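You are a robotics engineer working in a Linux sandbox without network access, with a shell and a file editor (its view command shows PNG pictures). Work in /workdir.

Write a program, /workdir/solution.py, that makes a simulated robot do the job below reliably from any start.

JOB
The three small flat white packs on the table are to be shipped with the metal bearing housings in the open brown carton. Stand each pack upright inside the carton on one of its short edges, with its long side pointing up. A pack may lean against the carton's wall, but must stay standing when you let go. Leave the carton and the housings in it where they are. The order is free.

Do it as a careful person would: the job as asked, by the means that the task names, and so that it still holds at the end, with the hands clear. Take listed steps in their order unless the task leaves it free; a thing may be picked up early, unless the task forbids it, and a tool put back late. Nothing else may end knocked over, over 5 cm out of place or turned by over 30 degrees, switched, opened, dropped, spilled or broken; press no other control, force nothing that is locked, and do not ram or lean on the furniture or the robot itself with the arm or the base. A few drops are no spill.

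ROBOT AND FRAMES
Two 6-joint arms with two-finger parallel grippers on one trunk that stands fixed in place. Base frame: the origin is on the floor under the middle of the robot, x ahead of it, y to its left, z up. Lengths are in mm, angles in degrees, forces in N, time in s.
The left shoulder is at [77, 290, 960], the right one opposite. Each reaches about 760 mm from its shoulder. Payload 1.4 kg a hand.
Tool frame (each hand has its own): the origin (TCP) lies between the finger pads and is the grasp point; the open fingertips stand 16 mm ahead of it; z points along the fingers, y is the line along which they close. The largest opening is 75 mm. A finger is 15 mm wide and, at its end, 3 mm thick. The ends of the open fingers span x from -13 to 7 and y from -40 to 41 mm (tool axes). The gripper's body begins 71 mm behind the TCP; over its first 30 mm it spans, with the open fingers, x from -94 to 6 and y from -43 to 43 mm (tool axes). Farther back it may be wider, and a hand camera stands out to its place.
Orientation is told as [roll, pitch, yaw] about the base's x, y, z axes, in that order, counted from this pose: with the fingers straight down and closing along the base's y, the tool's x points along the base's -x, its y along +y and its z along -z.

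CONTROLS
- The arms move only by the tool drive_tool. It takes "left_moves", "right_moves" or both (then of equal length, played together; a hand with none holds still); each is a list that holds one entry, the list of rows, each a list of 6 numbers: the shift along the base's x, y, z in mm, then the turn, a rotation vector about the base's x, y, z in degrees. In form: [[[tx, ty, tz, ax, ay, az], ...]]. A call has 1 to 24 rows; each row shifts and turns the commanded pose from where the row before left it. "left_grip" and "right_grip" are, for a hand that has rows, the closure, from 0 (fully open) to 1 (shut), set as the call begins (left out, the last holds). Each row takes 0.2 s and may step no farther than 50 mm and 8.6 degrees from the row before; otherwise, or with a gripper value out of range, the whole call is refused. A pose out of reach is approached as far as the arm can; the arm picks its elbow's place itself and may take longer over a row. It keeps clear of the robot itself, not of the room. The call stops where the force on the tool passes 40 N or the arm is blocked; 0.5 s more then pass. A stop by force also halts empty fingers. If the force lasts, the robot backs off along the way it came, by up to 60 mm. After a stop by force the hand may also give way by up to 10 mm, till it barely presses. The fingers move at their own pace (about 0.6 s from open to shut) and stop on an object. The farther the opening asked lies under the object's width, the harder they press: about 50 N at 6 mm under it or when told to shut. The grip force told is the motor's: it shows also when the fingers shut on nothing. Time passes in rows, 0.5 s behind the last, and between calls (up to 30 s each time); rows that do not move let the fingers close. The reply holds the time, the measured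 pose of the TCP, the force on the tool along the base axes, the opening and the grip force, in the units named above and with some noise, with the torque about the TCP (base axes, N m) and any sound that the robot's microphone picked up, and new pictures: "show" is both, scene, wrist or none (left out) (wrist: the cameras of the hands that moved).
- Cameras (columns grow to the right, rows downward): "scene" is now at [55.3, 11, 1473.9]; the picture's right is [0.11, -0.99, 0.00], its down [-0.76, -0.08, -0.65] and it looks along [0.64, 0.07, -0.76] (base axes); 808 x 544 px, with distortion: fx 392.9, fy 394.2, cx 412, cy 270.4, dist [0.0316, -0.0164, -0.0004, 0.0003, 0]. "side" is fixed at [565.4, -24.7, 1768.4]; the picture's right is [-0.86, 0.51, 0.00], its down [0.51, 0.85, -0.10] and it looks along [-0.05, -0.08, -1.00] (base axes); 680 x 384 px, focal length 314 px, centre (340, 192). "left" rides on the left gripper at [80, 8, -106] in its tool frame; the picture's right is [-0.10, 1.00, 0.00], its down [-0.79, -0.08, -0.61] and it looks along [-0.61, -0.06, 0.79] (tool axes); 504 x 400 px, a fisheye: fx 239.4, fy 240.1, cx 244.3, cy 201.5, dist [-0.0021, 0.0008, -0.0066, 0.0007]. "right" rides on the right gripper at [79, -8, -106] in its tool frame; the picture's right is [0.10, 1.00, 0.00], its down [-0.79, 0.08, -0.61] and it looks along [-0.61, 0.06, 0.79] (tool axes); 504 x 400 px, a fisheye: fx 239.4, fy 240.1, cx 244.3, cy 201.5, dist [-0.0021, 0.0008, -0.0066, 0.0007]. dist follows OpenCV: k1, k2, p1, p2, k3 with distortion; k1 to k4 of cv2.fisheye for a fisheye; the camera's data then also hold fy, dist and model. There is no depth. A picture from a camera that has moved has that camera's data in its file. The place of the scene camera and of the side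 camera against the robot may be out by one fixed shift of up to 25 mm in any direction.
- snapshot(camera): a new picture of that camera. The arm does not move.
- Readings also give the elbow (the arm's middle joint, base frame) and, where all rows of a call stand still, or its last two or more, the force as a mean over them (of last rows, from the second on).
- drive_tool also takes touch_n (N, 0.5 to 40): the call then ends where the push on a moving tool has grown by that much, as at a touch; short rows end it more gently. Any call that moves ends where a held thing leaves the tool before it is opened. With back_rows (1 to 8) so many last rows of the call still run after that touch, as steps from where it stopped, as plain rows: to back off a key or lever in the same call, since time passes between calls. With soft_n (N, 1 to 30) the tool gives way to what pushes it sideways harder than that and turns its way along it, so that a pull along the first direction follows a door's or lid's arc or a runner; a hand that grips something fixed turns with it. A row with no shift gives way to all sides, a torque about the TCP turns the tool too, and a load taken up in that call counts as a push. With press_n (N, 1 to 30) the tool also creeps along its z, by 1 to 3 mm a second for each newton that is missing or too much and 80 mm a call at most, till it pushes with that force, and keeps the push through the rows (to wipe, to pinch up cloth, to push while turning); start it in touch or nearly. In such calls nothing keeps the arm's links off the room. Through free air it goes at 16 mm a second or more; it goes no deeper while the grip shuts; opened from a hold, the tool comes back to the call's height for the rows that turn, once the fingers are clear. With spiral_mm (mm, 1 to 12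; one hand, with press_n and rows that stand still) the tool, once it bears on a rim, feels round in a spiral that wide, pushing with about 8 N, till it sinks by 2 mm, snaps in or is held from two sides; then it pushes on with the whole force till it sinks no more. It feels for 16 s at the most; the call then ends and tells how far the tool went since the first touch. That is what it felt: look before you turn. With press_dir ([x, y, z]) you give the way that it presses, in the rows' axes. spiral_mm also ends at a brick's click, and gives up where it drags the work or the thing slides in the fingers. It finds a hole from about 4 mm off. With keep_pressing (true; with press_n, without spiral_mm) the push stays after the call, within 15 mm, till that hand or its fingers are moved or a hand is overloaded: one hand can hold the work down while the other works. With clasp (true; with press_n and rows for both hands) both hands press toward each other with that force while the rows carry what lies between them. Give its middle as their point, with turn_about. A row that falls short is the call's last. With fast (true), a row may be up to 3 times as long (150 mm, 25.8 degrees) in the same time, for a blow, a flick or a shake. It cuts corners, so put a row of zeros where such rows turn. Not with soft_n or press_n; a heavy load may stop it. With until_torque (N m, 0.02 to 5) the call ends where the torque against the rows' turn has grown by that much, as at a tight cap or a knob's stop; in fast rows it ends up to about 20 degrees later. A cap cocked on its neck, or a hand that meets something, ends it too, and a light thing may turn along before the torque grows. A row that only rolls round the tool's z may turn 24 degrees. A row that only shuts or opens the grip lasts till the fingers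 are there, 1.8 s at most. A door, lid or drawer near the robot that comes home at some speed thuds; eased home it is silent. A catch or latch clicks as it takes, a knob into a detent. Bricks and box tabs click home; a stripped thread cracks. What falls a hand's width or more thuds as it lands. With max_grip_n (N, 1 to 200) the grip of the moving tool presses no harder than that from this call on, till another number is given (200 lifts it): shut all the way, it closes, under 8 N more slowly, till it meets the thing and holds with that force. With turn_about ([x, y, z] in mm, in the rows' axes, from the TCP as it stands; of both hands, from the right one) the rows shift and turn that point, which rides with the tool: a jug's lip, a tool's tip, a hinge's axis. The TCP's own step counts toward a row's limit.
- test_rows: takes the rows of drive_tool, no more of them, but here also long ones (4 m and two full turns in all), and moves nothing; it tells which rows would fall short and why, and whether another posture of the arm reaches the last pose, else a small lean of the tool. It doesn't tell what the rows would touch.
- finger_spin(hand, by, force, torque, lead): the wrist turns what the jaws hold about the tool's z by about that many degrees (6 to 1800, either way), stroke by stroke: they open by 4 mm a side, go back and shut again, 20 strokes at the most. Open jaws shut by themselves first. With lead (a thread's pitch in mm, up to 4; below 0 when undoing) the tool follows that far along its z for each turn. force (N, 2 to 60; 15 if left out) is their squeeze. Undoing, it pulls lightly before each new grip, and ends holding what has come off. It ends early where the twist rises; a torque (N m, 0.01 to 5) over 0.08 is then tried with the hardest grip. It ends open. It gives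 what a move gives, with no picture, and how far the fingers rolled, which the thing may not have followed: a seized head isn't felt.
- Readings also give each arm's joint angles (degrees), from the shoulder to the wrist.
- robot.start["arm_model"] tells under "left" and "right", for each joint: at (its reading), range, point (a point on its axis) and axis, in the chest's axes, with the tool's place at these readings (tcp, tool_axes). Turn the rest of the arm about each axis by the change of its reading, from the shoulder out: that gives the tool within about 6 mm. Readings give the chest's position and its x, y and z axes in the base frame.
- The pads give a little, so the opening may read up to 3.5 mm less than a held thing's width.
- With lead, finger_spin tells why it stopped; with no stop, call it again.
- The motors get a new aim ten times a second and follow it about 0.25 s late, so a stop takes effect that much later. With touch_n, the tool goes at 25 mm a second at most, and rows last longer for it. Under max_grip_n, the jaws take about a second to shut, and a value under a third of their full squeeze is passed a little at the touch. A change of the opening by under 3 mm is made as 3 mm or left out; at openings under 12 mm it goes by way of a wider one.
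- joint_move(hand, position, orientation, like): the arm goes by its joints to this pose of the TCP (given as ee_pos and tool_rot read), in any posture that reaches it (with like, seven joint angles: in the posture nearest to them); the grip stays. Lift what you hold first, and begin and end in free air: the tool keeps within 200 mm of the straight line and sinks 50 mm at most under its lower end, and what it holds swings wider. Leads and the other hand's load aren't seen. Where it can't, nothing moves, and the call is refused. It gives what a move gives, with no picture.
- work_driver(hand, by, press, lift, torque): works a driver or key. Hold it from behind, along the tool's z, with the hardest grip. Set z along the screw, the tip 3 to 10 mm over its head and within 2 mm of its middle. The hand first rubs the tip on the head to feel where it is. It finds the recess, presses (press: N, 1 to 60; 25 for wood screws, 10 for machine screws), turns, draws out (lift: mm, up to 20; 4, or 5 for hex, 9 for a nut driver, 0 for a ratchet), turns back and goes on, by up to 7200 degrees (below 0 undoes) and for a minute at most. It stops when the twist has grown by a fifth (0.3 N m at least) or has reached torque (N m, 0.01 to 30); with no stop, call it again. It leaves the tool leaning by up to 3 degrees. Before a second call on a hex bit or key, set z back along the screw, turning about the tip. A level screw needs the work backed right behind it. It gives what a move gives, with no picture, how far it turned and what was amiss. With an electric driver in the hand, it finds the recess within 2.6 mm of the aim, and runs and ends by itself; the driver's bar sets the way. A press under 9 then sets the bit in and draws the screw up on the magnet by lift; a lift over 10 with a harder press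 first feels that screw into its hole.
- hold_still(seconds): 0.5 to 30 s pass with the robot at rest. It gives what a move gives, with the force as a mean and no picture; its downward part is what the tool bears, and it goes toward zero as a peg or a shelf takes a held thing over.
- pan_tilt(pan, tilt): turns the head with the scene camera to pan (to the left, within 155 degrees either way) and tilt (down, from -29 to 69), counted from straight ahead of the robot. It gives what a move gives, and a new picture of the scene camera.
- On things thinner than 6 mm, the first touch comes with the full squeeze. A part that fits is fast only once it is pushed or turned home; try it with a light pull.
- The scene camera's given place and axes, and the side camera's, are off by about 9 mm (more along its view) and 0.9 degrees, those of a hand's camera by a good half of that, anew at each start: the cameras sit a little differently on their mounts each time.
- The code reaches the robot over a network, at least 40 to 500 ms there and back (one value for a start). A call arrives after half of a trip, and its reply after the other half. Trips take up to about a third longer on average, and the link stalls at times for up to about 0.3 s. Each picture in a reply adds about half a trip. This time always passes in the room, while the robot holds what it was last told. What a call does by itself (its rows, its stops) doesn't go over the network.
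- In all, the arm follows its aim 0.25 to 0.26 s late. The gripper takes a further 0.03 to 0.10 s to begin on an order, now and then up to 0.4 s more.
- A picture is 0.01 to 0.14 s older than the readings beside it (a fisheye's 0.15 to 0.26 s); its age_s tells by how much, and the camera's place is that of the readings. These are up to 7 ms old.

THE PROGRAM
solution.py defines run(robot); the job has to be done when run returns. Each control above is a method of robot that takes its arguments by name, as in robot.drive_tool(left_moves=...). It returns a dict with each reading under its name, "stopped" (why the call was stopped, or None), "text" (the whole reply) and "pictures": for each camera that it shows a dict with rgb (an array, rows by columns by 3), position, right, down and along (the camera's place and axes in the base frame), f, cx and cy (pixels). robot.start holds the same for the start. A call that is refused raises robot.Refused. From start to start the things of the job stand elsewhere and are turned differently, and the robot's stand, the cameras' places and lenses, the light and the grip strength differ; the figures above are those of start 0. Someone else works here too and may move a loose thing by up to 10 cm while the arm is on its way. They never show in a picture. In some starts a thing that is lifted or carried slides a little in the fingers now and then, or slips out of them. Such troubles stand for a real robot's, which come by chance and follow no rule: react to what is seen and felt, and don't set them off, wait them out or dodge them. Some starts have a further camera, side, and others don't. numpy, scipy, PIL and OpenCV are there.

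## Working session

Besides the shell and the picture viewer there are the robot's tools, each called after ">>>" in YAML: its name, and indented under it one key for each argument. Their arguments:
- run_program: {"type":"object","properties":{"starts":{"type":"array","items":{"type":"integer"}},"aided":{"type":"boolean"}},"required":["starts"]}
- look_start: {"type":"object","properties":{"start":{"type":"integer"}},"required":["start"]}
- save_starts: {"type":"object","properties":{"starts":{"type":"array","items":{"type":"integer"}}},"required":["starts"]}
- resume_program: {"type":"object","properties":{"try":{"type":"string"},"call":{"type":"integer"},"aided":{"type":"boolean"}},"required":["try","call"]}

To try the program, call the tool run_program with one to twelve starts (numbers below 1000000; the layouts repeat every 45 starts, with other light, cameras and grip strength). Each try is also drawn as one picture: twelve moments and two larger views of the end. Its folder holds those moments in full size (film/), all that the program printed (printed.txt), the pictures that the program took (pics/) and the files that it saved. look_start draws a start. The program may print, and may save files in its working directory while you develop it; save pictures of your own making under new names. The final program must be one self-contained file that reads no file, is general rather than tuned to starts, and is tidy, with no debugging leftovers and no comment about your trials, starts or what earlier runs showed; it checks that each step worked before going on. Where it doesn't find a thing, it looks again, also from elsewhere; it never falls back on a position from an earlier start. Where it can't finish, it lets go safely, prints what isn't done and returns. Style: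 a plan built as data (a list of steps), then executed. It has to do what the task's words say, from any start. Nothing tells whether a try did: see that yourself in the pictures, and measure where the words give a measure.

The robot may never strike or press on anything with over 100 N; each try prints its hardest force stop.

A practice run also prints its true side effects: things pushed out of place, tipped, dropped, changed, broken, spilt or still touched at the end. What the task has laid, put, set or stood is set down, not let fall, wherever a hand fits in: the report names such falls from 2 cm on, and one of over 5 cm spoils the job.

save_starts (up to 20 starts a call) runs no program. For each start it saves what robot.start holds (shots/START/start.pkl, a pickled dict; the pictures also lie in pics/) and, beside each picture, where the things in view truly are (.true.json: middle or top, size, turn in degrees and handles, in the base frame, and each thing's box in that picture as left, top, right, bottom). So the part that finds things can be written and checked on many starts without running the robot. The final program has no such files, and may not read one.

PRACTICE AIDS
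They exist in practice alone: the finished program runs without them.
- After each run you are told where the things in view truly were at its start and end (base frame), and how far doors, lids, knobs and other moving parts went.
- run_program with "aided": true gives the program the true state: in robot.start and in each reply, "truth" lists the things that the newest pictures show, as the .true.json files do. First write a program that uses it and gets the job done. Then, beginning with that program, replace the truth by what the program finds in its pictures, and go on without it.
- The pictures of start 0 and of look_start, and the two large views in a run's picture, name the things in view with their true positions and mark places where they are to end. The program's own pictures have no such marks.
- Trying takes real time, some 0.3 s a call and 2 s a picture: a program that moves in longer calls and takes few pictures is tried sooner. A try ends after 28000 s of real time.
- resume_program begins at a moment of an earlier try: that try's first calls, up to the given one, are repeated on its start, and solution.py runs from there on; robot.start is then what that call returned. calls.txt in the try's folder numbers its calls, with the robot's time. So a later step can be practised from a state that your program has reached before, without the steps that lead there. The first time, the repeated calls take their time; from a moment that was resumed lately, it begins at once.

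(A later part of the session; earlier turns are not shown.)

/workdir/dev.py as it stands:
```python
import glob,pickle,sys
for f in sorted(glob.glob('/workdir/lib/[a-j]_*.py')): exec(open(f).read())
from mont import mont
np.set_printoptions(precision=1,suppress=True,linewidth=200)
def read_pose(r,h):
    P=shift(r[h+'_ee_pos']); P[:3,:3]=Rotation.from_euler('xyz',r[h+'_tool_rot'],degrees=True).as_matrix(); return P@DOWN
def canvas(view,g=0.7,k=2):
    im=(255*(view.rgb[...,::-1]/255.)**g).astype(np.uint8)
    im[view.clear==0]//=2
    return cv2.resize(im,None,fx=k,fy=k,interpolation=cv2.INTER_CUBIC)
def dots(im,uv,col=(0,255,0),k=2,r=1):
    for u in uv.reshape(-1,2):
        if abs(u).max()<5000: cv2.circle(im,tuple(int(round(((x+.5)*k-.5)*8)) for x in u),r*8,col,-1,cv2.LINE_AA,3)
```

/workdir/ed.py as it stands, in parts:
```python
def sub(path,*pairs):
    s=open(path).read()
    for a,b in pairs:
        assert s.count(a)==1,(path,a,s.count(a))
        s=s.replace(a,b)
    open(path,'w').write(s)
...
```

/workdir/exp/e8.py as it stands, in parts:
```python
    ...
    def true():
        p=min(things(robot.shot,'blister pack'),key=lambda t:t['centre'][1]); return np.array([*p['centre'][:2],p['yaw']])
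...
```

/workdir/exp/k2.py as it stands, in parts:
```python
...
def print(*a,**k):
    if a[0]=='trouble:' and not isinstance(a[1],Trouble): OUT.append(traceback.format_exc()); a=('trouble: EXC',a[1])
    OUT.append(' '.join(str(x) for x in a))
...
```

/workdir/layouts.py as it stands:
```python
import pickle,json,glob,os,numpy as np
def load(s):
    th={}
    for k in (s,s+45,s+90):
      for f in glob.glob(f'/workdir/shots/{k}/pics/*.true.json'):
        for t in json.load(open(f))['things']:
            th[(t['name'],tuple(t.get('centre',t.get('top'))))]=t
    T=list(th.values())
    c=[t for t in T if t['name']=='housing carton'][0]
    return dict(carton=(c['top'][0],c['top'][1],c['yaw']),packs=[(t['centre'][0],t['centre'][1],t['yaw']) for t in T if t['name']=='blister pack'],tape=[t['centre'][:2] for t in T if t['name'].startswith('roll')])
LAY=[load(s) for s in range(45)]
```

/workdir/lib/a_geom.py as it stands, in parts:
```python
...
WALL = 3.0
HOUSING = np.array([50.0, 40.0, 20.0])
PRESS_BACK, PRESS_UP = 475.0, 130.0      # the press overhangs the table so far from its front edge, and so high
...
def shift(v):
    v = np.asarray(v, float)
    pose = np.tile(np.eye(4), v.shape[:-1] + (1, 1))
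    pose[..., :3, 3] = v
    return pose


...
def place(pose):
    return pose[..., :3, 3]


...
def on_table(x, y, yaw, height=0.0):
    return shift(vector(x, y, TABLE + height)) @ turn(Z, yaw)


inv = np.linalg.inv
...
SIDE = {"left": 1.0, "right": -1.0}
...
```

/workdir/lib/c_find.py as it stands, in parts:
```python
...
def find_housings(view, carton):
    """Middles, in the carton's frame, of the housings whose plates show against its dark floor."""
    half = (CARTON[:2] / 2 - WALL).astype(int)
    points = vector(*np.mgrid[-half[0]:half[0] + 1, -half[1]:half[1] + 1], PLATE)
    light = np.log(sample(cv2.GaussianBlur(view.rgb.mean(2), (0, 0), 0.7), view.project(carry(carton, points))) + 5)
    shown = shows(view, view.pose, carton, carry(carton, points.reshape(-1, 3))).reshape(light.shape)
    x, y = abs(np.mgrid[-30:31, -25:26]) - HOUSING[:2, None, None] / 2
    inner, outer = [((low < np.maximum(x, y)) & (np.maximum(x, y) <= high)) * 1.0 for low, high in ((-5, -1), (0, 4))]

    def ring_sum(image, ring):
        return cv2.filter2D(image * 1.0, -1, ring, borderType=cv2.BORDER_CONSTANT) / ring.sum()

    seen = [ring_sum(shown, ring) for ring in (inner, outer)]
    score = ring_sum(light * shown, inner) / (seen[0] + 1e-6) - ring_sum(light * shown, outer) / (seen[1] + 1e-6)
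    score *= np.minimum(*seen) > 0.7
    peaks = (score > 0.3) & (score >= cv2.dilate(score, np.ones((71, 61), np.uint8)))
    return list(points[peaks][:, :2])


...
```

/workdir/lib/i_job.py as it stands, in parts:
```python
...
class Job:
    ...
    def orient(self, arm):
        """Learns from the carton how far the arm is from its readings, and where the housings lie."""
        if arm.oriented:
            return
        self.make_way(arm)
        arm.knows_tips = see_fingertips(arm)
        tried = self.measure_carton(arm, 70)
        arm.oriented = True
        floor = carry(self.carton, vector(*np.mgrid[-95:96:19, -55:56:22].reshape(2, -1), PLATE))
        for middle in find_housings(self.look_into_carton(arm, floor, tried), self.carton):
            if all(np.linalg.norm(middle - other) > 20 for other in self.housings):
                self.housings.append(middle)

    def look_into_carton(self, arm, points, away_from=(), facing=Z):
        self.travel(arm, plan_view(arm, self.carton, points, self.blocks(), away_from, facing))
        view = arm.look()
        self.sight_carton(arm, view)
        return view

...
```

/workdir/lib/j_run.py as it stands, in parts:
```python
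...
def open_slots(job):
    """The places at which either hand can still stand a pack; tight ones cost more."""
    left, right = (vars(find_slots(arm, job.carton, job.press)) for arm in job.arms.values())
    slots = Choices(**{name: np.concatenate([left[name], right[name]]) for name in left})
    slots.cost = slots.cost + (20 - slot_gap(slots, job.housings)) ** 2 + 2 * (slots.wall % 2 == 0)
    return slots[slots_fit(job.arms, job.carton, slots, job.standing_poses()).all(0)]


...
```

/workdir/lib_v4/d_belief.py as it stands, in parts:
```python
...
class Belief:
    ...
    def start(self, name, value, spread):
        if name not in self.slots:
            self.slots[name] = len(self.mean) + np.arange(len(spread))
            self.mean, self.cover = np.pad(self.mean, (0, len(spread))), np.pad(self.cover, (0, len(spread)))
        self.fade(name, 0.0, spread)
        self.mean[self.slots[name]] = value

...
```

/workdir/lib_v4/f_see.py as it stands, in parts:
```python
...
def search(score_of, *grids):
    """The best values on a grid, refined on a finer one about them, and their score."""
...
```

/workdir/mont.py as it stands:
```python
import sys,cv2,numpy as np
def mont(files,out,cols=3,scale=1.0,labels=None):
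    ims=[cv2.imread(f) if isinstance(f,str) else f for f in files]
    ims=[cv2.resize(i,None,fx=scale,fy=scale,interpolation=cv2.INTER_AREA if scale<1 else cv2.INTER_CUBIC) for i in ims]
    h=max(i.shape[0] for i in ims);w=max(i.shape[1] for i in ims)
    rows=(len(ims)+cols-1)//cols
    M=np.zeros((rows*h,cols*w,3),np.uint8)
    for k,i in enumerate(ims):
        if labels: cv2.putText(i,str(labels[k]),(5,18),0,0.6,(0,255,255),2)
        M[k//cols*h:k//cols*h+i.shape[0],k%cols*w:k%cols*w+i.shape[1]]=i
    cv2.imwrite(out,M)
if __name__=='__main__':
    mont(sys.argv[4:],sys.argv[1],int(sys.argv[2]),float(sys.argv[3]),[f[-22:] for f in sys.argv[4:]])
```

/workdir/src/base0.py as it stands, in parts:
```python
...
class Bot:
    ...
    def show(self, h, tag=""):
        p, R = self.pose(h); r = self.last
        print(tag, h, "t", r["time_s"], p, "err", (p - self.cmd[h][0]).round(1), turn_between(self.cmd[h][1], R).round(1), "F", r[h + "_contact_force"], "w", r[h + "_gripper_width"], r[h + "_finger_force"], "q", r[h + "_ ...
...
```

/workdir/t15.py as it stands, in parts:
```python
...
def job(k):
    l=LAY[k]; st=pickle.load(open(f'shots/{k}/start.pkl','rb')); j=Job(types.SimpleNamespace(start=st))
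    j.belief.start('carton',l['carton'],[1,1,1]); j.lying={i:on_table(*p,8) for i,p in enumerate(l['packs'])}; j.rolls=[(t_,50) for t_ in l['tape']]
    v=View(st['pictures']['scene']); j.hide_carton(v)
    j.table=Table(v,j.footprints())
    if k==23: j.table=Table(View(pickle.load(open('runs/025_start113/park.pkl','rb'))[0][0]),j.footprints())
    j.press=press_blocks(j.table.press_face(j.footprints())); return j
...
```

```bash
cd /workdir; cat > t48.py <<'EOF'
from t15 import *
import json
from layouts import load
for k in map(int,sys.argv[1:]):
    j=job(k); H={}
    for f in glob.glob(f'shots/{k}/pics/*.true.json'):
        for t in json.load(open(f))['things']:
            if t['name']=='bearing housing': H[tuple(t['centre'])]=t
    j.housings=[place(inv(j.carton)@shift(c))[:2] for c in H]
    print(k,LAY[k]['carton'],[tuple(h.round().astype(int).tolist()) for h in j.housings])
    S=open_slots(j)
    for h in SIDE:
      for w in range(4):
        s=S[(S.hand==h)&(S.wall==w)]
        if len(s): print(' ',h,w,' '.join(f"{a}:{c:.0f}"+(f"d{d}" if d else '')+(f"t{t}" if abs(t)>12 else '') for a,c,d,t in zip(s.along,s.cost,s.drop,s.tip)))
EOF
OMP_NUM_THREADS=1 python t48.py 6 0 13; grep -n "housings\|stand the pack\|standing" runs/022_start51/log.txt | cut -c1-220
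```

```text
6 (642.0, 24.0, 92.0) [(64, 31), (-4, 27), (-63, 27), (63, -28)]
  left 2 18:35d35t24 24:40d35t24 30:39d26t24 36:51d26t24
  left 3 -60:72d26t-30 -54:69d26t-30 -48:67d26t-30 -42:66d26t-30 -36:58d35t-18 -30:50d35t-18 -24:46d35 -18:44d35 -12:43d35 -6:40d16t-24 0:38d16t-24 6:31d16t-24 12:33d26t-18 18:35d26t-18 24:34d26t-18 30:34d26
  right 0 -36:76d35t-30
  right 3 -42:43d35 -36:43d35 -30:43d35 -24:45d35 -18:47d35 -12:56d35 -6:60d35
0 (642.0, -32.0, -19.0) [(-64, 28), (-69, -25), (-3, 27), (3, -27)]
  left 0 -12:58d26
  left 3 -6:58d35t30 0:48d26t30
  right 0 0:46d26 6:46d16 12:47d26t18 18:48d26t18 24:23d9t18 30:26d16t18 36:16d9t24
  right 1 -66:67d26t-30 -60:64d26t-30 -54:57d26t-30 -48:54d26t-30 -42:43d9t-30 -36:38t-30 -30:28t-30 -24:26t-30 -18:25d16t-24 -12:24d16t-24 -6:20t-24 0:16d9t-24 6:18d16t-24 12:23d16t-18 18:19d9t-18 24:24d26t-18 30:24d16 36:23d26
13 (625.0, 22.0, -89.0) [(-68, -25), (4, -27), (-64, 27), (64, -28), (-4, 27)]
  left 0 12:50d26t18 18:54d35t24 24:23d26t24 30:24d26t24 36:14d9t24
  left 1 -72:66d26t-30 -66:58d35t-24 -60:49d35t-18 -54:46d35t-18 -48:44d35t-18 -42:39d16t-24 -36:36d16t-24 -30:29d16t-24 -24:27d16t-24 -18:25d16t-24 -12:24d16t-24 -6:24d16t-24 0:24d16t-24 6:24d16t-24 12:24d16t-18 18:22d16t-18 24:23d16 30:21d16 36:22d26 42:21d16
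  right 1 -36:33d26 -30:36d26 -24:33d26t18 -18:36d26t18 -12:41d35t18 -6:40d16t24 0:43d35 6:44d35 12:47d35t18 18:56d35t18 24:59d35t18 30:66d26t30 36:67d26t30 42:69d26t30 48:72d26t30
  right 2 -36:59d35t-30 -30:49d26t-24 -24:43d35t-24 -18:39d35t-24
8:  housings [(-58, -31), (-58, 29), (5, 29), (12, -28), (72, -28), (76, 27)]
15:  housings [(-69, -30), (-68, 29), (-8, 29), (0, -26), (61, -25), (65, 28)]
24:#52 t95.5 stand the pack in the carton right cost=213.4 wall=2.0 along=-36.0 tip=-30.0 lean=14.0 rest=11.0 drop=35.0 arch=0.0 slope=1.0 inward=14.0 hand=right
35:  standing 0.94 [-20.   -7.3]  est(c) [97. 36. 38.] true-est [ 2.5  4.6 20. ] tilt 88
45:#104 t180.4 stand the pack in the carton left cost=43.5 wall=0.0 along=18.0 tip=24.0 lean=18.0 rest=11.0 drop=35.0 arch=0.0 slope=1.0 inward=14.0 hand=left
56:  standing 1.00 [-5.3  0.7]  est(c) [-97.  18.  38.] true-est [-3.8 -6.2  0. ] tilt 90
65:#160 t268.5 stand the pack in the carton left cost=45.0 wall=1.0 along=0.0 tip=-12.0 lean=30.0 rest=16.0 drop=35.0 arch=10.0 slope=0.0 inward=14.0 hand=left
75:#177 t295.0 stand the pack in the carton left cost=49.4 wall=1.0 along=48.0 tip=-6.0 lean=28.0 rest=11.0 drop=35.0 arch=10.0 slope=0.0 inward=14.0 hand=left
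87:  standing 0.90 [-0.7  4.7]  est(c) [-48. -57.  38.] true-est [ 2.6 -3.3  0. ] tilt 90
92:  standing 0.95 [ 3.3 -6. ]  est(c) [97. 56. 38.] true-est [  2.9 -15.6  20. ] tilt 87
95:  standing 1.00 [0. 0.]  est(c) [-97.   12.7  38. ] true-est [-3.3  0.1  0. ] tilt 90
```

View /workdir/shots/6/pics/000_scene.png

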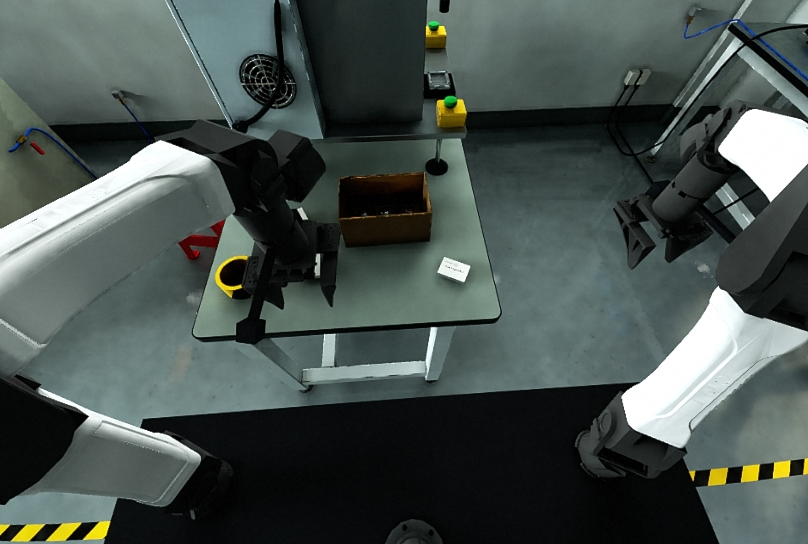

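```bash
cd /workdir; cat > t49.py <<'EOF'
from dev import *
from layouts import LAY
import json,re
def true_h(k):
    H={}
    for kk in (k,k+45):
      for f in glob.glob(f'shots/{kk}/pics/*.true.json'):
        for t in json.load(open(f))['things']:
            if t['name']=='bearing housing': H[tuple(t['centre'])]=t
    return list(H)
allh=[]
for k in range(45):
    C=on_table(*LAY[k]['carton']); allh+=[place(inv(C)@shift(c))[:2] for c in true_h(k)]
allh=np.array(allh); a=abs(allh); print('outer x',np.percentile(a[a[:,0]>30,0],[0,10,25,50,75,90,100]),'y',np.percentile(a[:,1],[0,10,50,90,100]))
for f in sorted(glob.glob('runs/0[12]*/log.txt')):
    k=int(re.search(r'start(\d+)',f).group(1))%45; txt=open(f).read()
    m=re.findall(r'carton [01]\.\d\d.*?\[\s*(-?[\d.]+)\s+(-?[\d.]+)\s+(-?[\d.]+)\]',txt)
    if not m: continue
    yaw=float(m[0][2]); c=list(LAY[k]['carton'])
    if abs((c[2]-yaw+180)%360-180)>90: c[2]+=180
    T=np.array([place(inv(on_table(*c))@shift(p))[:2] for p in true_h(k)])
    s=''
    for l in re.findall(r'housings (\[.*\])',txt)[:2]:
        E=[np.array(e)-T[np.linalg.norm(T-e,axis=1).argmin()] for e in eval(l) if len(T) and np.linalg.norm(T-e,axis=1).min()<25]
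        s+=f' n{len(eval(l))} '+(f'{np.mean(E,0).round()}±{np.std(E,0).round()}' if E else '')
    if s: print(f[5:17],s)
EOF
python t49.py | tail -42
```

```text
outer x [62.7 63.  63.3 63.7 67.1 68.7 69.1] y [24.5 25.3 27.3 30.8 32. ]
016_start17/  n6 [2. 1.]±[2. 1.] n6 [1. 3.]±[2. 1.]
019_start17/  n6 [-0.  0.]±[2. 1.] n6 [0. 3.]±[2. 1.]
019_start2/l  n6 [-0. -2.]±[1. 1.] n6 [-1.  1.]±[1. 1.]
019_start24/  n6 [-0. -2.]±[2. 1.] n6 [-2.  1.]±[2. 1.]
019_start9/l  n6 [4. 3.]±[4. 2.] n6 [-2.  0.]±[2. 1.]
020_start16/  n6 [-2. -5.]±[1. 1.] n6 [2. 1.]±[2. 1.]
020_start17/  n6 [-1. -0.]±[1. 2.] n6 [0. 3.]±[2. 1.]
020_start24/  n6 [-1. -2.]±[2. 1.] n6 [-2.  1.]±[2. 1.]
020_start7/l  n6 [ 1. -2.]±[2. 1.] n6 [ 7. -0.]±[2. 2.]
022_start51/  n6 [ 7. -0.]±[2. 1.] n6 [-4.  1.]±[1. 1.]
022_start52/  n6 [4. 2.]±[2. 1.] n6 [5. 1.]±[1. 1.]
022_start61/  n5 [ 4. -1.]±[1. 0.] n6 [ 3. -5.]±[2. 1.]
022_start67/  n6 [2. 0.]±[1. 1.] n6 [-1. -1.]±[1. 2.]
022_start68/  n3 [-16.   8.]±[3. 1.] n6 [-2. -3.]±[2. 1.]
022_start84/  n6 [0. 1.]±[2. 1.] n6 [ 5. -0.]±[2. 1.]
023_start61/  n5 [ 4. -1.]±[1. 0.]
024_start61/  n5 [ 4. -2.]±[1. 1.]
```

```bash
cd /workdir; cat > /tmp/e5.py <<'EOF'
from ed import *
sub('lib/i_job.py',("""        for middle in find_housings(self.look_into_carton(arm, floor, tried), self.carton):
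            if all(np.linalg.norm(middle - other) > 20 for other in self.housings):
                self.housings.append(middle)
""","""        if not len(self.housings):
            self.housings = find_housings(self.look_into_carton(arm, floor, tried), self.carton)
"""))
sub('lib/c_find.py',('''    """Middles, in the carton's frame, of the housings whose plates show against its dark floor."""''',
'''    """Middles of the housings about their common one, which is the carton's; none unless all of them show."""'''),
("""    return list(points[peaks][:, :2])
""","""    middles = points[peaks][:, :2]
    return middles - middles.mean(0) if len(middles) == HOUSINGS else []
"""))
sub('lib/a_geom.py',("HOUSING = np.array([50.0, 40.0, 20.0])","HOUSINGS, HOUSING = 6, np.array([50.0, 40.0, 20.0])"))
EOF
python /tmp/e5.py; ./mk.sh
```

```text
1895 solution.py
```

>>> run_program:
  starts: [61,84,68,56,71,76,45,75]
  aided: true

```text
start 61: the program ran to its end; ended at 381 s after 234 calls; force stops 0; side effects: none; picture: runs/026_start61/film.png
truly, at the start (base frame, mm): blister pack middle [701.0, -260.0, 758.0], turned 162.0 degrees; housing carton top [638.0, -90.0, 753.0], turned -167.0 degrees; blister pack middle [754.0, 150.0, 758.0], turned -90.0 degrees; blister pack middle [664.0, 243.0, 758.0], turned -83.0 degrees; bearing in the bearing housing middle [570.0, -78.0, 776.0], slid to 0.0 (shut 0.0, open 7.0); roll of hazard tape middle [559.0, 325.0, 774.0], turned -90.0 degrees; bearing housing middle [570.0, -78.0, 763.0], turned -165.0 degrees; bearing in the bearing housing middle [629.0, -64.0, 776.0], slid to 0.0 (shut 0.0, open 7.0); bearing in the bearing housing middle [583.0, -135.0, 776.0], slid to 0.0 (shut 0.0, open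 7.0); bearing housing middle [629.0, -64.0, 763.0], turned -166.0 degrees; bearing housing middle [583.0, -135.0, 763.0], turned -168.0 degrees; open carton middle [638.0, -90.0, 806.0], turned -167.0 degrees; bearing in the bearing housing middle [648.0, -116.0, 776.0], slid to 0.0 (shut 0.0, open 7.0); bearing housing middle [648.0, -116.0, 763.0], turned -166.0 degrees; bearing in the bearing housing middle [699.0, -50.0, 776.0], slid to 0.0 (shut 0.0, open 7.0)
truly, at the end (base frame, mm): blister pack middle [703.0, -132.0, 788.0], turned -63.0 degrees; housing carton top [638.0, -90.0, 753.0], turned -167.0 degrees; blister pack middle [608.0, -40.0, 788.0], turned -63.0 degrees; blister pack middle [638.0, -148.0, 788.0], turned -63.0 degrees; roll of hazard tape middle [559.0, 325.0, 774.0], turned -90.0 degrees
truly, parts that move: bearing in the bearing housing slides from 0 (shut) to 7 (open) mm: 0 at the start, 0 to 0 on the way, 0 at the end; servo press left start button slides from 0 (shut) to 5 (open) mm: -0 at the start, -0 to -0 on the way, -0 at the end
trouble: the left hand does not see the pack where it was
done ['[ 54. -56.  38.] 90', '[-13. -57.  38.] 90', '[-18.  55.  38.] 90']

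start 84: the program ran to its end; ended at 412 s after 217 calls; force stops 0; side effects: none; picture: runs/026_start84/film.png
truly, at the start (base frame, mm): blister pack middle [499.0, -97.0, 758.0], turned -127.0 degrees; housing carton top [510.0, 140.0, 753.0], turned 83.0 degrees; blister pack middle [674.0, 203.0, 758.0], turned 34.0 degrees; blister pack middle [561.0, 326.0, 758.0], turned -87.0 degrees; bearing in the bearing housing middle [488.0, 207.0, 776.0], slid to 0.0 (shut 0.0, open 7.0); bearing housing middle [488.0, 207.0, 763.0], turned 82.0 degrees; bearing in the bearing housing middle [482.0, 140.0, 776.0], slid to 0.0 (shut 0.0, open 7.0); open carton middle [510.0, 140.0, 806.0], turned 83.0 degrees; bearing housing middle [482.0, 140.0, 763.0], turned 83.0 degrees; roll of hazard tape middle [405.0, 424.0, 774.0], turned -90.0 degrees; bearing in the bearing housing middle [546.0, 199.0, 776.0], slid to 0.0 (shut 0.0, open 7.0); bearing in the bearing housing middle [475.0, 80.0, 776.0], slid to 0.0 (shut 0.0, open 7.0); bearing in the bearing housing middle [537.0, 139.0, 776.0], slid to 0.0 (shut 0.0, open 7.0); bearing housing middle [546.0, 199.0, 763.0], turned 84.0 degrees; bearing housing middle [475.0, 80.0, 763.0], turned 83.0 degrees; bearing housing middle [537.0, 139.0, 763.0], turned 83.0 degrees
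truly, at the end (base frame, mm): blister pack middle [453.0, 133.0, 788.0], turned 148.0 degrees; housing carton top [510.0, 140.0, 753.0], turned 83.0 degrees; blister pack middle [531.0, 234.0, 788.0], turned -29.0 degrees; blister pack middle [463.0, 195.0, 788.0], turned -32.0 degrees; roll of hazard tape middle [405.0, 424.0, 774.0], turned -90.0 degrees; bearing in the bearing housing middle [494.0, 205.0, 776.0], slid to 0.0 (shut 0.0, open 7.0); bearing housing middle [494.0, 205.0, 763.0], turned 82.0 degrees; bearing in the bearing housing middle [546.0, 198.0, 776.0], slid to 0.0 (shut 0.0, open 7.0); bearing in the bearing housing middle [483.0, 140.0, 776.0], slid to 0.0 (shut 0.0, open 7.0); bearing housing middle [546.0, 198.0, 763.0], turned 84.0 degrees; bearing housing middle [483.0, 140.0, 763.0], turned 83.0 degrees
truly, parts that move: bearing in the bearing housing slides from 0 (shut) to 7 (open) mm: 0 at the start, 0 to 0 on the way, 0 at the end
trouble: a pack stands too near the place that was meant for the next one
done ['[-14.  56.  38.] 90', '[96. -9. 38.] 90', '[49. 53. 38.] 90']

start 68: the program ran to its end; ended at 428 s after 214 calls; force stops 0; side effects: none; picture: runs/026_start68/film.png
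truly, at the start (base frame, mm): blister pack middle [312.0, -521.0, 758.0], turned 152.0 degrees; housing carton top [465.0, -405.0, 753.0], turned -124.0 degrees; blister pack middle [699.0, -345.0, 758.0], turned -135.0 degrees; blister pack middle [540.0, -195.0, 758.0], turned 76.0 degrees; bearing in the bearing housing middle [406.0, -442.0, 776.0], slid to 0.0 (shut 0.0, open 7.0); open carton middle [465.0, -405.0, 806.0], turned -124.0 degrees; bearing in the bearing housing middle [441.0, -392.0, 776.0], slid to 0.0 (shut 0.0, open 7.0); bearing housing middle [406.0, -442.0, 763.0], turned -123.0 degrees; bearing housing middle [441.0, -392.0, 763.0], turned -124.0 degrees; bearing in the bearing housing middle [454.0, -475.0, 776.0], slid to 0.0 (shut 0.0, open 7.0); bearing in the bearing housing middle [483.0, -334.0, 776.0], slid to 0.0 (shut 0.0, open 7.0); bearing in the bearing housing middle [489.0, -418.0, 776.0], slid to 0.0 (shut 0.0, open 7.0); bearing housing middle [454.0, -475.0, 763.0], turned -125.0 degrees; bearing housing middle [483.0, -334.0, 763.0], turned -126.0 degrees; bearing housing middle [489.0, -418.0, 763.0], turned -124.0 degrees; bearing in the bearing housing middle [523.0, -368.0, 776.0], slid to 0.0 (shut 0.0, open 7.0)
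truly, at the end (base frame, mm): blister pack middle [312.0, -521.0, 758.0], turned 152.0 degrees; housing carton top [465.0, -405.0, 753.0], turned -124.0 degrees; blister pack middle [539.0, -340.0, 788.0], turned 91.0 degrees; blister pack middle [379.0, -430.0, 788.0], turned -89.0 degrees; bearing in the bearing housing middle [406.0, -442.0, 776.0], slid to 0.0 (shut 0.0, open 7.0); bearing housing middle [406.0, -442.0, 763.0], turned -123.0 degrees; bearing in the bearing housing middle [441.0, -392.0, 776.0], slid to 0.0 (shut 0.0, open 7.0); open carton middle [465.0, -405.0, 806.0], turned -124.0 degrees; bearing in the bearing housing middle [454.0, -475.0, 776.0], slid to 0.0 (shut 0.0, open 7.0); bearing housing middle [441.0, -392.0, 763.0], turned -124.0 degrees; bearing housing middle [454.0, -475.0, 763.0], turned -126.0 degrees; servo press left start button middle [497.0, -655.0, 960.0], slid to -0.0 (shut 0.0, open 5.0); bearing in the bearing housing middle [489.0, -418.0, 776.0], slid to 0.0 (shut 0.0, open 7.0); bearing housing middle [489.0, -418.0, 763.0], turned -124.0 degrees; bearing in the bearing housing middle [483.0, -334.0, 776.0], slid to 0.0 (shut 0.0, open 7.0); bearing housing middle [483.0, -334.0, 763.0], turned -126.0 degrees
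truly, parts that move: bearing in the bearing housing slides from 0 (shut) to 7 (open) mm: 0 at the start, 0 to 0 on the way, 0 at the end; servo press left start button slides from 0 (shut) to 5 (open) mm: -0 at the start, -0 to -0 on the way, -0 at the end
trouble: the pack has turned in the fingers
trouble: the right hand has no way to grip the pack
trouble: the right hand has no way to grip the pack
trouble: the right hand has no way to grip the pack
trouble: the right hand has no way to grip the pack
trouble: the right hand has no way to grip the pack
trouble: the right hand has no way to grip the pack
trouble: the right hand has no way to grip the pack
trouble: the right hand has no way to grip the pack
trouble: the right hand has no way to grip the pack
trouble: the right hand has no way to grip the pack
trouble: the right hand has no way to grip the pack
trouble: the right hand has no way to grip the pack
trouble: the right hand has no way to grip the pack
not done: 1 of the 3 packs could not be seen standing upright in the carton
done ['[ 95. -25.  38.] 90', '[-69.  57.  38.] 90']

start 56: the program ran to its end; ended at 1106 s after 571 calls; force stops 0; side effects: none; picture: runs/026_start56/film.png
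truly, at the start (base frame, mm): blister pack middle [636.0, -196.0, 758.0], turned 88.0 degrees; housing carton top [568.0, -21.0, 753.0], turned 20.0 degrees; blister pack middle [760.0, 200.0, 758.0], turned -90.0 degrees; blister pack middle [578.0, 175.0, 758.0], turned 30.0 degrees; bearing in the bearing housing middle [499.0, -17.0, 776.0], slid to 0.0 (shut 0.0, open 7.0); bearing housing middle [499.0, -17.0, 763.0], turned 20.0 degrees; roll of hazard tape middle [565.0, 375.0, 774.0], turned -90.0 degrees; bearing in the bearing housing middle [555.0, 3.0, 776.0], slid to 0.0 (shut 0.0, open 7.0); bearing housing middle [555.0, 3.0, 763.0], turned 20.0 degrees; open carton middle [568.0, -21.0, 806.0], turned 20.0 degrees; bearing in the bearing housing middle [512.0, -68.0, 776.0], slid to 0.0 (shut 0.0, open 7.0); bearing housing middle [512.0, -68.0, 763.0], turned 18.0 degrees; bearing in the bearing housing middle [618.0, 29.0, 776.0], slid to 0.0 (shut 0.0, open 7.0); bearing housing middle [618.0, 29.0, 763.0], turned 19.0 degrees; bearing in the bearing housing middle [580.0, -46.0, 776.0], slid to 0.0 (shut 0.0, open 7.0); bearing housing middle [580.0, -46.0, 763.0], turned 20.0 degrees
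truly, at the end (base frame, mm): blister pack middle [554.0, -85.0, 788.0], turned -7.0 degrees; housing carton top [568.0, -21.0, 753.0], turned 20.0 degrees; blister pack middle [526.0, 26.0, 788.0], turned 1.0 degrees; blister pack middle [478.0, -42.0, 811.0], turned 38.0 degrees; roll of hazard tape middle [565.0, 375.0, 774.0], turned -90.0 degrees
truly, parts that move: bearing in the bearing housing slides from 0 (shut) to 7 (open) mm: 0 at the start, 0 to 0 on the way, 0 at the end; servo press left start button slides from 0 (shut) to 5 (open) mm: -0 at the start, -0 to -0 on the way, -0 at the end
trouble: the pack has turned in the fingers
trouble: the pack slipped out of the fingers
trouble: the left hand does not see the pack where it was
trouble: the left hand does not see the pack where it was
trouble: the left hand does not see the pack where it was
trouble: the left hand does not see the pack where it was
trouble: the left hand does not see the pack where it was
trouble: the left hand does not see the pack where it was
trouble: the pack slipped out of the fingers
trouble: the right hand does not see the pack where it was
not done: 2 of the 3 packs could not be seen standing upright in the carton
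done ['[-35. -55.  38.] 90', '[-23.  59.  38.] 90', '[-92.  11.  61.] 75']

start 71: the program ran to its end; ended at 353 s after 217 calls; force stops 0; side effects: none; picture: runs/026_start71/film.png
truly, at the start (base frame, mm): blister pack middle [550.0, -215.0, 758.0], turned -165.0 degrees; housing carton top [556.0, 11.0, 753.0], turned -11.0 degrees; blister pack middle [744.0, 200.0, 758.0], turned -90.0 degrees; blister pack middle [611.0, 257.0, 758.0], turned 136.0 degrees; bearing in the bearing housing middle [499.0, 50.0, 776.0], slid to 0.0 (shut 0.0, open 7.0); bearing housing middle [499.0, 50.0, 763.0], turned -11.0 degrees; bearing in the bearing housing middle [484.0, 0.0, 776.0], slid to 0.0 (shut 0.0, open 7.0); bearing housing middle [484.0, 0.0, 763.0], turned -13.0 degrees; bearing in the bearing housing middle [558.0, 38.0, 776.0], slid to 0.0 (shut 0.0, open 7.0); open carton middle [556.0, 11.0, 806.0], turned -11.0 degrees; bearing housing middle [558.0, 38.0, 763.0], turned -11.0 degrees; roll of hazard tape middle [549.0, 375.0, 774.0], turned -90.0 degrees; bearing in the bearing housing middle [554.0, -16.0, 776.0], slid to 0.0 (shut 0.0, open 7.0); bearing housing middle [554.0, -16.0, 763.0], turned -11.0 degrees
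truly, at the end (base frame, mm): blister pack middle [493.0, -38.0, 788.0], turned -147.0 degrees; housing carton top [556.0, 11.0, 753.0], turned -11.0 degrees; blister pack middle [516.0, 75.0, 788.0], turned 33.0 degrees; blister pack middle [564.0, -48.0, 788.0], turned -147.0 degrees; roll of hazard tape middle [549.0, 375.0, 774.0], turned -90.0 degrees
truly, parts that move: bearing in the bearing housing slides from 0 (shut) to 7 (open) mm: 0 at the start, 0 to 0 on the way, 0 at the end
trouble: a pack stands too near the place that was meant for the next one
trouble: the right hand does not see the pack where it was
done ['[-52. -60.  38.] 90', '[ 19. -56.  38.] 90', '[-51.  55.  38.] 90']

start 76: the program ran to its end; ended at 659 s after 352 calls; force stops 0; side effects: none; picture: runs/026_start76/film.png
truly, at the start (base frame, mm): blister pack middle [573.0, -216.0, 758.0], turned 173.0 degrees; housing carton top [637.0, -31.0, 753.0], turned -147.0 degrees; blister pack middle [749.0, 200.0, 758.0], turned -90.0 degrees; blister pack middle [659.0, 206.0, 758.0], turned -172.0 degrees; roll of hazard tape middle [554.0, 375.0, 774.0], turned -90.0 degrees; bearing in the bearing housing middle [569.0, -42.0, 776.0], slid to 0.0 (shut 0.0, open 7.0); bearing housing middle [569.0, -42.0, 763.0], turned -146.0 degrees; bearing in the bearing housing middle [620.0, -10.0, 776.0], slid to 0.0 (shut 0.0, open 7.0); bearing housing middle [620.0, -10.0, 763.0], turned -147.0 degrees; open carton middle [637.0, -31.0, 806.0], turned -147.0 degrees; bearing in the bearing housing middle [681.0, 27.0, 776.0], slid to 0.0 (shut 0.0, open 7.0); bearing in the bearing housing middle [600.0, -92.0, 776.0], slid to 0.0 (shut 0.0, open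 7.0); bearing housing middle [681.0, 27.0, 763.0], turned -149.0 degrees; bearing housing middle [600.0, -92.0, 763.0], turned -148.0 degrees; bearing in the bearing housing middle [655.0, -52.0, 776.0], slid to 0.0 (shut 0.0, open 7.0); bearing housing middle [655.0, -52.0, 763.0], turned -146.0 degrees
truly, at the end (base frame, mm): blister pack middle [567.0, -105.0, 788.0], turned -98.0 degrees; housing carton top [637.0, -31.0, 753.0], turned -147.0 degrees; blister pack middle [596.0, 8.0, 788.0], turned -98.0 degrees; blister pack middle [660.0, -85.0, 788.0], turned -98.0 degrees; roll of hazard tape middle [554.0, 375.0, 774.0], turned -90.0 degrees
truly, parts that move: bearing in the bearing housing slides from 0 (shut) to 7 (open) mm: 0 at the start, 0 to 0 on the way, 0 at the end
trouble: the pack has been moved
trouble: the left hand does not see the pack where it was
trouble: the left hand does not see the pack where it was
trouble: the left hand does not see the pack where it was
trouble: the left hand does not see the pack where it was
trouble: the left hand does not see the pack where it was
trouble: the right hand cannot turn the pack between its pads
done ['[-99. -24.  38.] 90', '[-13.  55.  38.] 90', '[-10. -58.  38.] 90']

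start 45: the program ran to its end; ended at 432 s after 254 calls; force stops 0; side effects: none; picture: runs/026_start45/film.png
truly, at the start (base frame, mm): blister pack middle [652.0, -214.0, 758.0], turned 4.0 degrees; housing carton top [642.0, -32.0, 753.0], turned -19.0 degrees; blister pack middle [695.0, 150.0, 758.0], turned -123.0 degrees; blister pack middle [659.0, 248.0, 758.0], turned -69.0 degrees; roll of hazard tape middle [541.0, 325.0, 774.0], turned -90.0 degrees; bearing in the bearing housing middle [591.0, 15.0, 776.0], slid to 0.0 (shut 0.0, open 7.0); bearing in the bearing housing middle [569.0, -33.0, 776.0], slid to 0.0 (shut 0.0, open 7.0); bearing housing middle [591.0, 15.0, 763.0], turned -19.0 degrees; bearing housing middle [569.0, -33.0, 763.0], turned -21.0 degrees
truly, at the end (base frame, mm): blister pack middle [561.0, 36.0, 788.0], turned 25.0 degrees; housing carton top [644.0, -33.0, 753.0], turned -19.0 degrees; blister pack middle [649.0, -99.0, 788.0], turned -155.0 degrees; blister pack middle [587.0, -75.0, 788.0], turned -155.0 degrees; roll of hazard tape middle [541.0, 325.0, 774.0], turned -90.0 degrees
truly, parts that move: bearing in the bearing housing slides from 0 (shut) to 7 (open) mm: 0 at the start, 0 to 0 on the way, 0 at the end
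trouble: the pack slipped out of the fingers
done ['[-100.   39.   38.] 90', '[ 26. -61.  38.] 90', '[-101.   38.   38.] 90', '[-40. -58.  38.] 90']

start 75: the program ran to its end; ended at 321 s after 205 calls; force stops 0; side effects: none; picture: runs/026_start75/film.png
truly, at the start (base frame, mm): blister pack middle [486.0, -190.0, 758.0], turned 153.0 degrees; housing carton top [635.0, -21.0, 753.0], turned -15.0 degrees; blister pack middle [724.0, 200.0, 758.0], turned -90.0 degrees; blister pack middle [493.0, 255.0, 758.0], turned 157.0 degrees; bearing in the bearing housing middle [580.0, 21.0, 776.0], slid to 0.0 (shut 0.0, open 7.0); roll of hazard tape middle [529.0, 375.0, 774.0], turned -90.0 degrees; bearing housing middle [580.0, 21.0, 763.0], turned -15.0 degrees; bearing in the bearing housing middle [562.0, -28.0, 776.0], slid to 0.0 (shut 0.0, open 7.0); bearing housing middle [562.0, -28.0, 763.0], turned -17.0 degrees; bearing in the bearing housing middle [638.0, 6.0, 776.0], slid to 0.0 (shut 0.0, open 7.0); open carton middle [635.0, -21.0, 806.0], turned -15.0 degrees; bearing housing middle [638.0, 6.0, 763.0], turned -14.0 degrees; bearing in the bearing housing middle [631.0, -48.0, 776.0], slid to 0.0 (shut 0.0, open 7.0); bearing housing middle [631.0, -48.0, 763.0], turned -15.0 degrees; bearing in the bearing housing middle [704.0, -7.0, 776.0], slid to 0.0 (shut 0.0, open 7.0); bearing housing middle [704.0, -7.0, 763.0], turned -16.0 degrees
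truly, at the end (base frame, mm): blister pack middle [606.0, -74.0, 788.0], turned 120.0 degrees; housing carton top [634.0, -21.0, 753.0], turned -15.0 degrees; blister pack middle [545.0, 25.0, 788.0], turned 120.0 degrees; blister pack middle [664.0, 34.0, 788.0], turned 120.0 degrees; roll of hazard tape middle [529.0, 375.0, 774.0], turned -90.0 degrees
truly, parts that move: bearing in the bearing housing slides from 0 (shut) to 7 (open) mm: 0 at the start, 0 to 0 on the way, 0 at the end; servo press left start button slides from 0 (shut) to 5 (open) mm: -0 at the start, -0 to -0 on the way, -0 at the end
done ['[-13. -58.  38.] 90', '[15. 61. 38.] 90', '[-98.  21.  38.] 90']
```

```bash
cd /workdir; cut -c1-200 runs/026_start56/log.txt | grep -v "^  \[.*carton\|survey\|tips" | head -120
```

```text
#3 t4.3 orient the left arm left
  housings [(-68, -28), (-63, 24), (-2, 24), (4, -30), (65, -32), (65, 41)]
#17 t23.2 orient the right arm right
#28 t40.8 grip the pack with the right hand right 0
  [9] pack 1.00 [571.7 177.5  30.1] est(c) [ 71.1 179.5   8. ] true-est [5.3 1.3 0. ] tilt 0
  [10] pack 1.00 [571.5 177.6  30.1] est(c) [ 71.1 179.9   8. ] true-est [5.3 0.9 0. ] tilt 0
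  [11] pack 1.00 [572.1 178.3  30.3] est(c) [ 71.4 179.8   8. ] true-est [5.  0.9 0. ] tilt 0
#40 t72.3 turn the pack upright right -17
   plan_pivot cost=0.3 wall=0.0 along=0.0 tip=0.0 tilt=0.0 extra=0.0
#55 t92.6 stand the pack in the carton right cost=5.0 wall=0.0 along=24.0 tip=6.0 lean=10.0 rest=7.0 drop=0.0 arch=10.0 slope=0.0 inward=14.0 hand=right
trouble: the pack has turned in the fingers
#64 t109.5 turn the pack upright right -17
   plan_pivot cost=0.2 wall=0.0 along=0.0 tip=0.0 tilt=16.0 extra=0.0
#74 t133.5 stand the pack in the carton right cost=5.0 wall=0.0 along=24.0 tip=6.0 lean=10.0 rest=7.0 drop=0.0 arch=10.0 slope=0.0 inward=14.0 hand=right
    TEXT 75 heard: thud | stopped in row 11 (right hand): the held thing left the tool; the commanded pose is now the measured one [487.8, -35.2, 957.4] [9.8, -14.7, 17.2] [-7.0, -2.7, -0.6]
    TEXT 76 stopped (right hand): the held thing left the tool; the commanded pose is now the measured one [487.2, -34.4, 958.4] [9.8, -14.7, 17.2] [-6.7, -4.6, -1.8]
trouble: the pack slipped out of the fingers
#94 t178.7 draw the pack nearer right 1
   plan_drag cost=9.8 move=[-77.3  20.7   0. ] arm=right press=(cost=2.4 aside=0.0 tilt=31.0 roll=0.0 spot=0.0)
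  [25] pack 1.00 [ 632.4 -188.9   89.1] est(c) [  -2.2 -185.6    8. ] true-est [ 6.3 -2.1  0. ] tilt 0
  [26] pack 1.00 [ 576.5 -173.9   88.6] est(c) [ -49.6 -152.3    8. ] true-est [ 6.2 -2.1  0. ] tilt 0
#109 t208.6 grip the pack with the right hand right 1
  [27] pack 1.00 [ 578.7 -180.3   87.8] est(c) [ -50.  -159.1    8. ] true-est [6.5 4.6 0. ] tilt 0
  [28] pack 0.97 [ 578.5 -180.5   87.8] est(c) [ -50.  -159.2    8. ] true-est [6.6 4.7 0. ] tilt 0
  [29] pack 1.00 [ 577.7 -178.    88.2] est(c) [ -49.7 -156.2    8. ] true-est [6.3 1.7 0. ] tilt 0
#120 t225.7 turn the pack upright right -9
   plan_pivot cost=0.5 wall=0.0 along=0.0 tip=0.0 tilt=0.0 extra=0.0
#133 t245.4 stand the pack in the carton right cost=3.5 wall=1.0 along=24.0 tip=-12.0 lean=6.0 rest=3.0 drop=0.0 arch=0.0 slope=1.0 inward=28.0 hand=right
    lower #136 n0 off [-0.6  0.7  0.1] F [0.  2.1 0.8] w 49.9
    lower #140 n3 off [ 0.   1.1 -0.8] F [2.6 2.  0.6] w 49.9
    lower #144 n2 off [-1.   2.  -2.9] F [ 4.4  3.  -0.5] w 49.9
    lower #145 n0 off [-0.5 -0.4 -0.6] F [-2.   1.1  1. ] w 49.9
    lower #148 n2 off [-0.4 -0.2  1.3] F [ 4.9  1.7 -0.9] w 49.9
    lower #150 n1 off [-1.6  0.5 -2.2] F [-3.3 -2.1  1. ] w 49.9
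#153 t276.5 check that the pack stands cost=3.5 wall=1.0 along=24.0 tip=-12.0 lean=6.0 rest=3.0 drop=0.0 arch=0.0 slope=1.0 inward=28.0 hand=right out=4.0 found=1.0 checked=0.0
  standing 0.98 [10.7  6. ]  est(c) [-24. -57.  38.] true-est [-11.    1.6   0. ] tilt 90
#157 t283.5 draw the pack nearer left 0
   plan_drag cost=15.7 move=[-251.1  -67.3    0. ] arm=left press=(cost=7.3 aside=-15.0 tilt=46.0 roll=-90.0 spot=0.0)
  [35] pack 1.00 [757.4 198.5  89.7] est(c) [253.1 137.1   8. ] true-est [2.9 4.9 0. ] tilt 0
  [36] pack 0.00 [498.7 136.   89.7] est(c) [-11.4 167.    8. ] true-est [ -81.3 -155.6   53. ] tilt 75
trouble: the left hand does not see the pack where it was
#193 t359.0 draw the pack nearer left 0
   plan_drag cost=15.0 move=[-231.8  -62.1    0. ] arm=left press=(cost=6.1 aside=0.0 tilt=43.0 roll=90.0 spot=0.0)
  [42] pack 1.00 [734.5 187.3  87.1] est(c) [226.1 137.9   8. ] true-est [6.3 6.3 0. ] tilt 0
  [43] pack 0.00 [494.5 136.4  87.1] est(c) [-16.9 171.7   8. ] true-est [ -75.7 -160.3   53. ] tilt 75
trouble: the left hand does not see the pack where it was
#228 t436.3 draw the pack nearer left 0
   plan_drag cost=14.3 move=[-212.5  -56.9    0. ] arm=left press=(cost=7.4 aside=-15.0 tilt=49.0 roll=45.0 spot=0.0)
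    travel #233 n3 off [5.  0.6 3.4] F [ 6.4  0.4 -0.7] w 74.4
  [49] pack 1.00 [715.3 181.   88.1] est(c) [205.3 141.2   8. ] true-est [7.1 3.9 0. ] tilt 0
    drag #243 n3 off [ 6.3 -0.9  7. ] F [ 3.5 -0.6 -1.7] w 0.0
  [50] pack 0.00 [498.1 129.8  88.1] est(c) [-16.5 165.9   8. ] true-est [ -76.2 -154.5   53. ] tilt 75
trouble: the left hand does not see the pack where it was
#267 t516.7 draw the pack nearer left 0
   plan_drag cost=14.3 move=[-212.5  -56.9    0. ] arm=left press=(cost=9.8 aside=-15.0 tilt=46.0 roll=-45.0 spot=0.0)
  [56] pack 1.00 [716.7 181.5  87.8] est(c) [206.3 144.    8. ] true-est [6.1 1.1 0. ] tilt 0
  [57] pack 0.00 [503.8 131.4  87.8] est(c) [-11.2 167.2   8. ] true-est [ -81.5 -155.8   53. ] tilt 75
trouble: the left hand does not see the pack where it was
#305 t595.5 draw the pack nearer left 0
   plan_drag cost=14.3 move=[-212.5  -56.9    0. ] arm=left press=(cost=10.1 aside=15.0 tilt=46.0 roll=45.0 spot=0.0)
  [63] pack 1.00 [715.8 179.6  87.9] est(c) [204.4 145.    8. ] true-est [8.1 0.1 0. ] tilt 0
  [64] pack 0.00 [504.3 124.6  87.9] est(c) [-13.5 162.2   8. ] true-est [ -79.2 -150.8   53. ] tilt 75
trouble: the left hand does not see the pack where it was
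    travel #335 n3 off [ 7.1 -3.9  0.1] F [ 6.1 -4.1  0.5] w 75.0
#350 t681.8 draw the pack nearer right 0
   plan_drag cost=17.7 move=[-320.    0.    0.] arm=left press=(cost=6.1 aside=-15.0 tilt=43.0 roll=-60.0 spot=0.0)
  [70] pack 1.00 [718.1 179.1  87.5] est(c) [205.4 146.4   8. ] true-est [ 7.1 -1.3  0. ] tilt 0
    drag #361 n3 off [ 5.9 -1.5  3.8] F [ 4.5 -1.6 -0.9] w 0.0
    drag #365 n3 off [ 7.1 -1.4  2.2] F [ 6.  -1.2 -1.3] w 0.0
  [71] pack 0.00 [393.1 182.8  87.5] est(c) [-101.2  254.5    8. ] true-est [   8.5 -243.2   53. ] tilt 75
trouble: the left hand does not see the pack where it was
    travel #382 n3 off [ 5.  -2.2  3.4] F [ 7.  -4.6  0.1] w 74.7
#394 t771.5 draw the pack nearer left 0
   plan_drag cost=14.3 move=[-212.5  -56.9    0. ] arm=left press=(cost=10.9 aside=-45.0 tilt=52.0 roll=-60.0 spot=0.0)
  [77] pack 1.00 [721.3 176.2  87.3] est(c) [206.8 144.7   8. ] true-est [ 8.1 -1.6  0. ] tilt 0
  [78] pack 1.00 [523.1 117.   86.2] est(c) [  0.3 150.9   8. ] true-est [3.6 6.2 0. ] tilt 0
#413 t811.5 grip the pack with the left hand left 0
  [79] pack 1.00 [518.8 121.7  86. ] est(c) [ -2.  156.4   8. ] true-est [6.  0.7 0. ] tilt 0
  [80] pack 0.97 [518.7 121.1  86. ] est(c) [ -2.3 155.7   8. ] true-est [6.3 1.4 0. ] tilt 0
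  [81] pack 0.98 [518.5 121.   86.1] est(c) [ -2.5 155.5   8. ] true-est [6.4 1.6 0. ] tilt 0
#429 t832.2 turn the pack upright left -17
   plan_pivot cost=3.4 wall=0.0 along=0.0 tip=-12.0 tilt=8.0 extra=0.0
   plan_pivot cost=1.0 wall=3.0 along=0.0 tip=12.0 tilt=16.0 extra=0.0
#456 t873.6 stand the pack in the carton left cost=5.9 wall=3.0 along=-12.0 tip=18.0 lean=10.0 rest=7.0 drop=0.0 arch=10.0 slope=0.5 inward=28.0 hand=left
    lower #465 n3 off [ 2.4 -3.3  2.1] F [-1.5  0.9 -2.4] w 49.6
    TEXT 466 stopped in row 8 (left hand): the held thing left the tool; the commanded pose is now the measured one [505.3, 7.5, 889.0] [21.0, -10.5, -71.5] [-4.4, 2.5, -1.6]
trouble: the pack slipped out of the fingers
#486 t931.5 grip the pack with the right hand right 0
  [93] pack 0.00 [ 485.5 -332.1  111.9] est(c) [-175.7 -264.2    8. ] true-est [140.6 208.9  30. ] tilt 90
trouble: the right hand does not see the pack where it was
#505 t978.7 check that the pack stands cost=3.5 wall=1.0 along=34.7 tip=-12.0 lean=6.0 rest=3.0 drop=0.0 arch=0.0 slope=1.0 inward=28.0 hand=right out=6.0 found=1.0 checked=1.0
  standing 1.00 [0.7 6. ]  est(c) [-34.7 -57.   38. ] true-est [-0.4  1.6  0. ] tilt 90
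#525 t1018.4 check that the pack stands cost=3.5 wall=1.0 along=35.3 tip=-12.0 lean=6.0 rest=3.0 drop=0.0 arch=0.0 slope=1.0 inward=28.0 hand=right out=6.0 found=1.0 checked=1.0
  standing 1.00 [-0.7  6. ]  est(c) [-35.3 -57.   38. ] true-est [0.3 1.6 0. ] tilt 90
#545 t1058.1 check that the pack stands cost=3.5 wall=1.0 along=34.7 tip=-12.0 lean=6.0 rest=3.0 drop=0.0 arch=0.0 slope=1.0 inward=28.0 hand=right out=6.0 found=1.0 checked=1.0
  standing 1.00 [0.  5.3]  est(c) [-34.7 -57.   38. ] true-est [-0.4  1.6  0. ] tilt 90
#565 t1097.5 check that the pack stands cost=3.5 wall=1.0 along=34.7 tip=-12.0 lean=6.0 rest=3.0 drop=0.0 arch=0.0 slope=1.0 inward=28.0 hand=right out=5.3 found=1.0 checked=1.0
  standing 1.00 [0.7 6.7]  est(c) [-34.7 -57.   38. ] true-est [-0.4  1.6  0. ] tilt 90
not done: 2 of the 3 packs could not be seen standing upright in the carton
done ['[-35. -55.  38.] 90', '[-23.  59.  38.] 90', '[-92.  11.  61.] 75']
```

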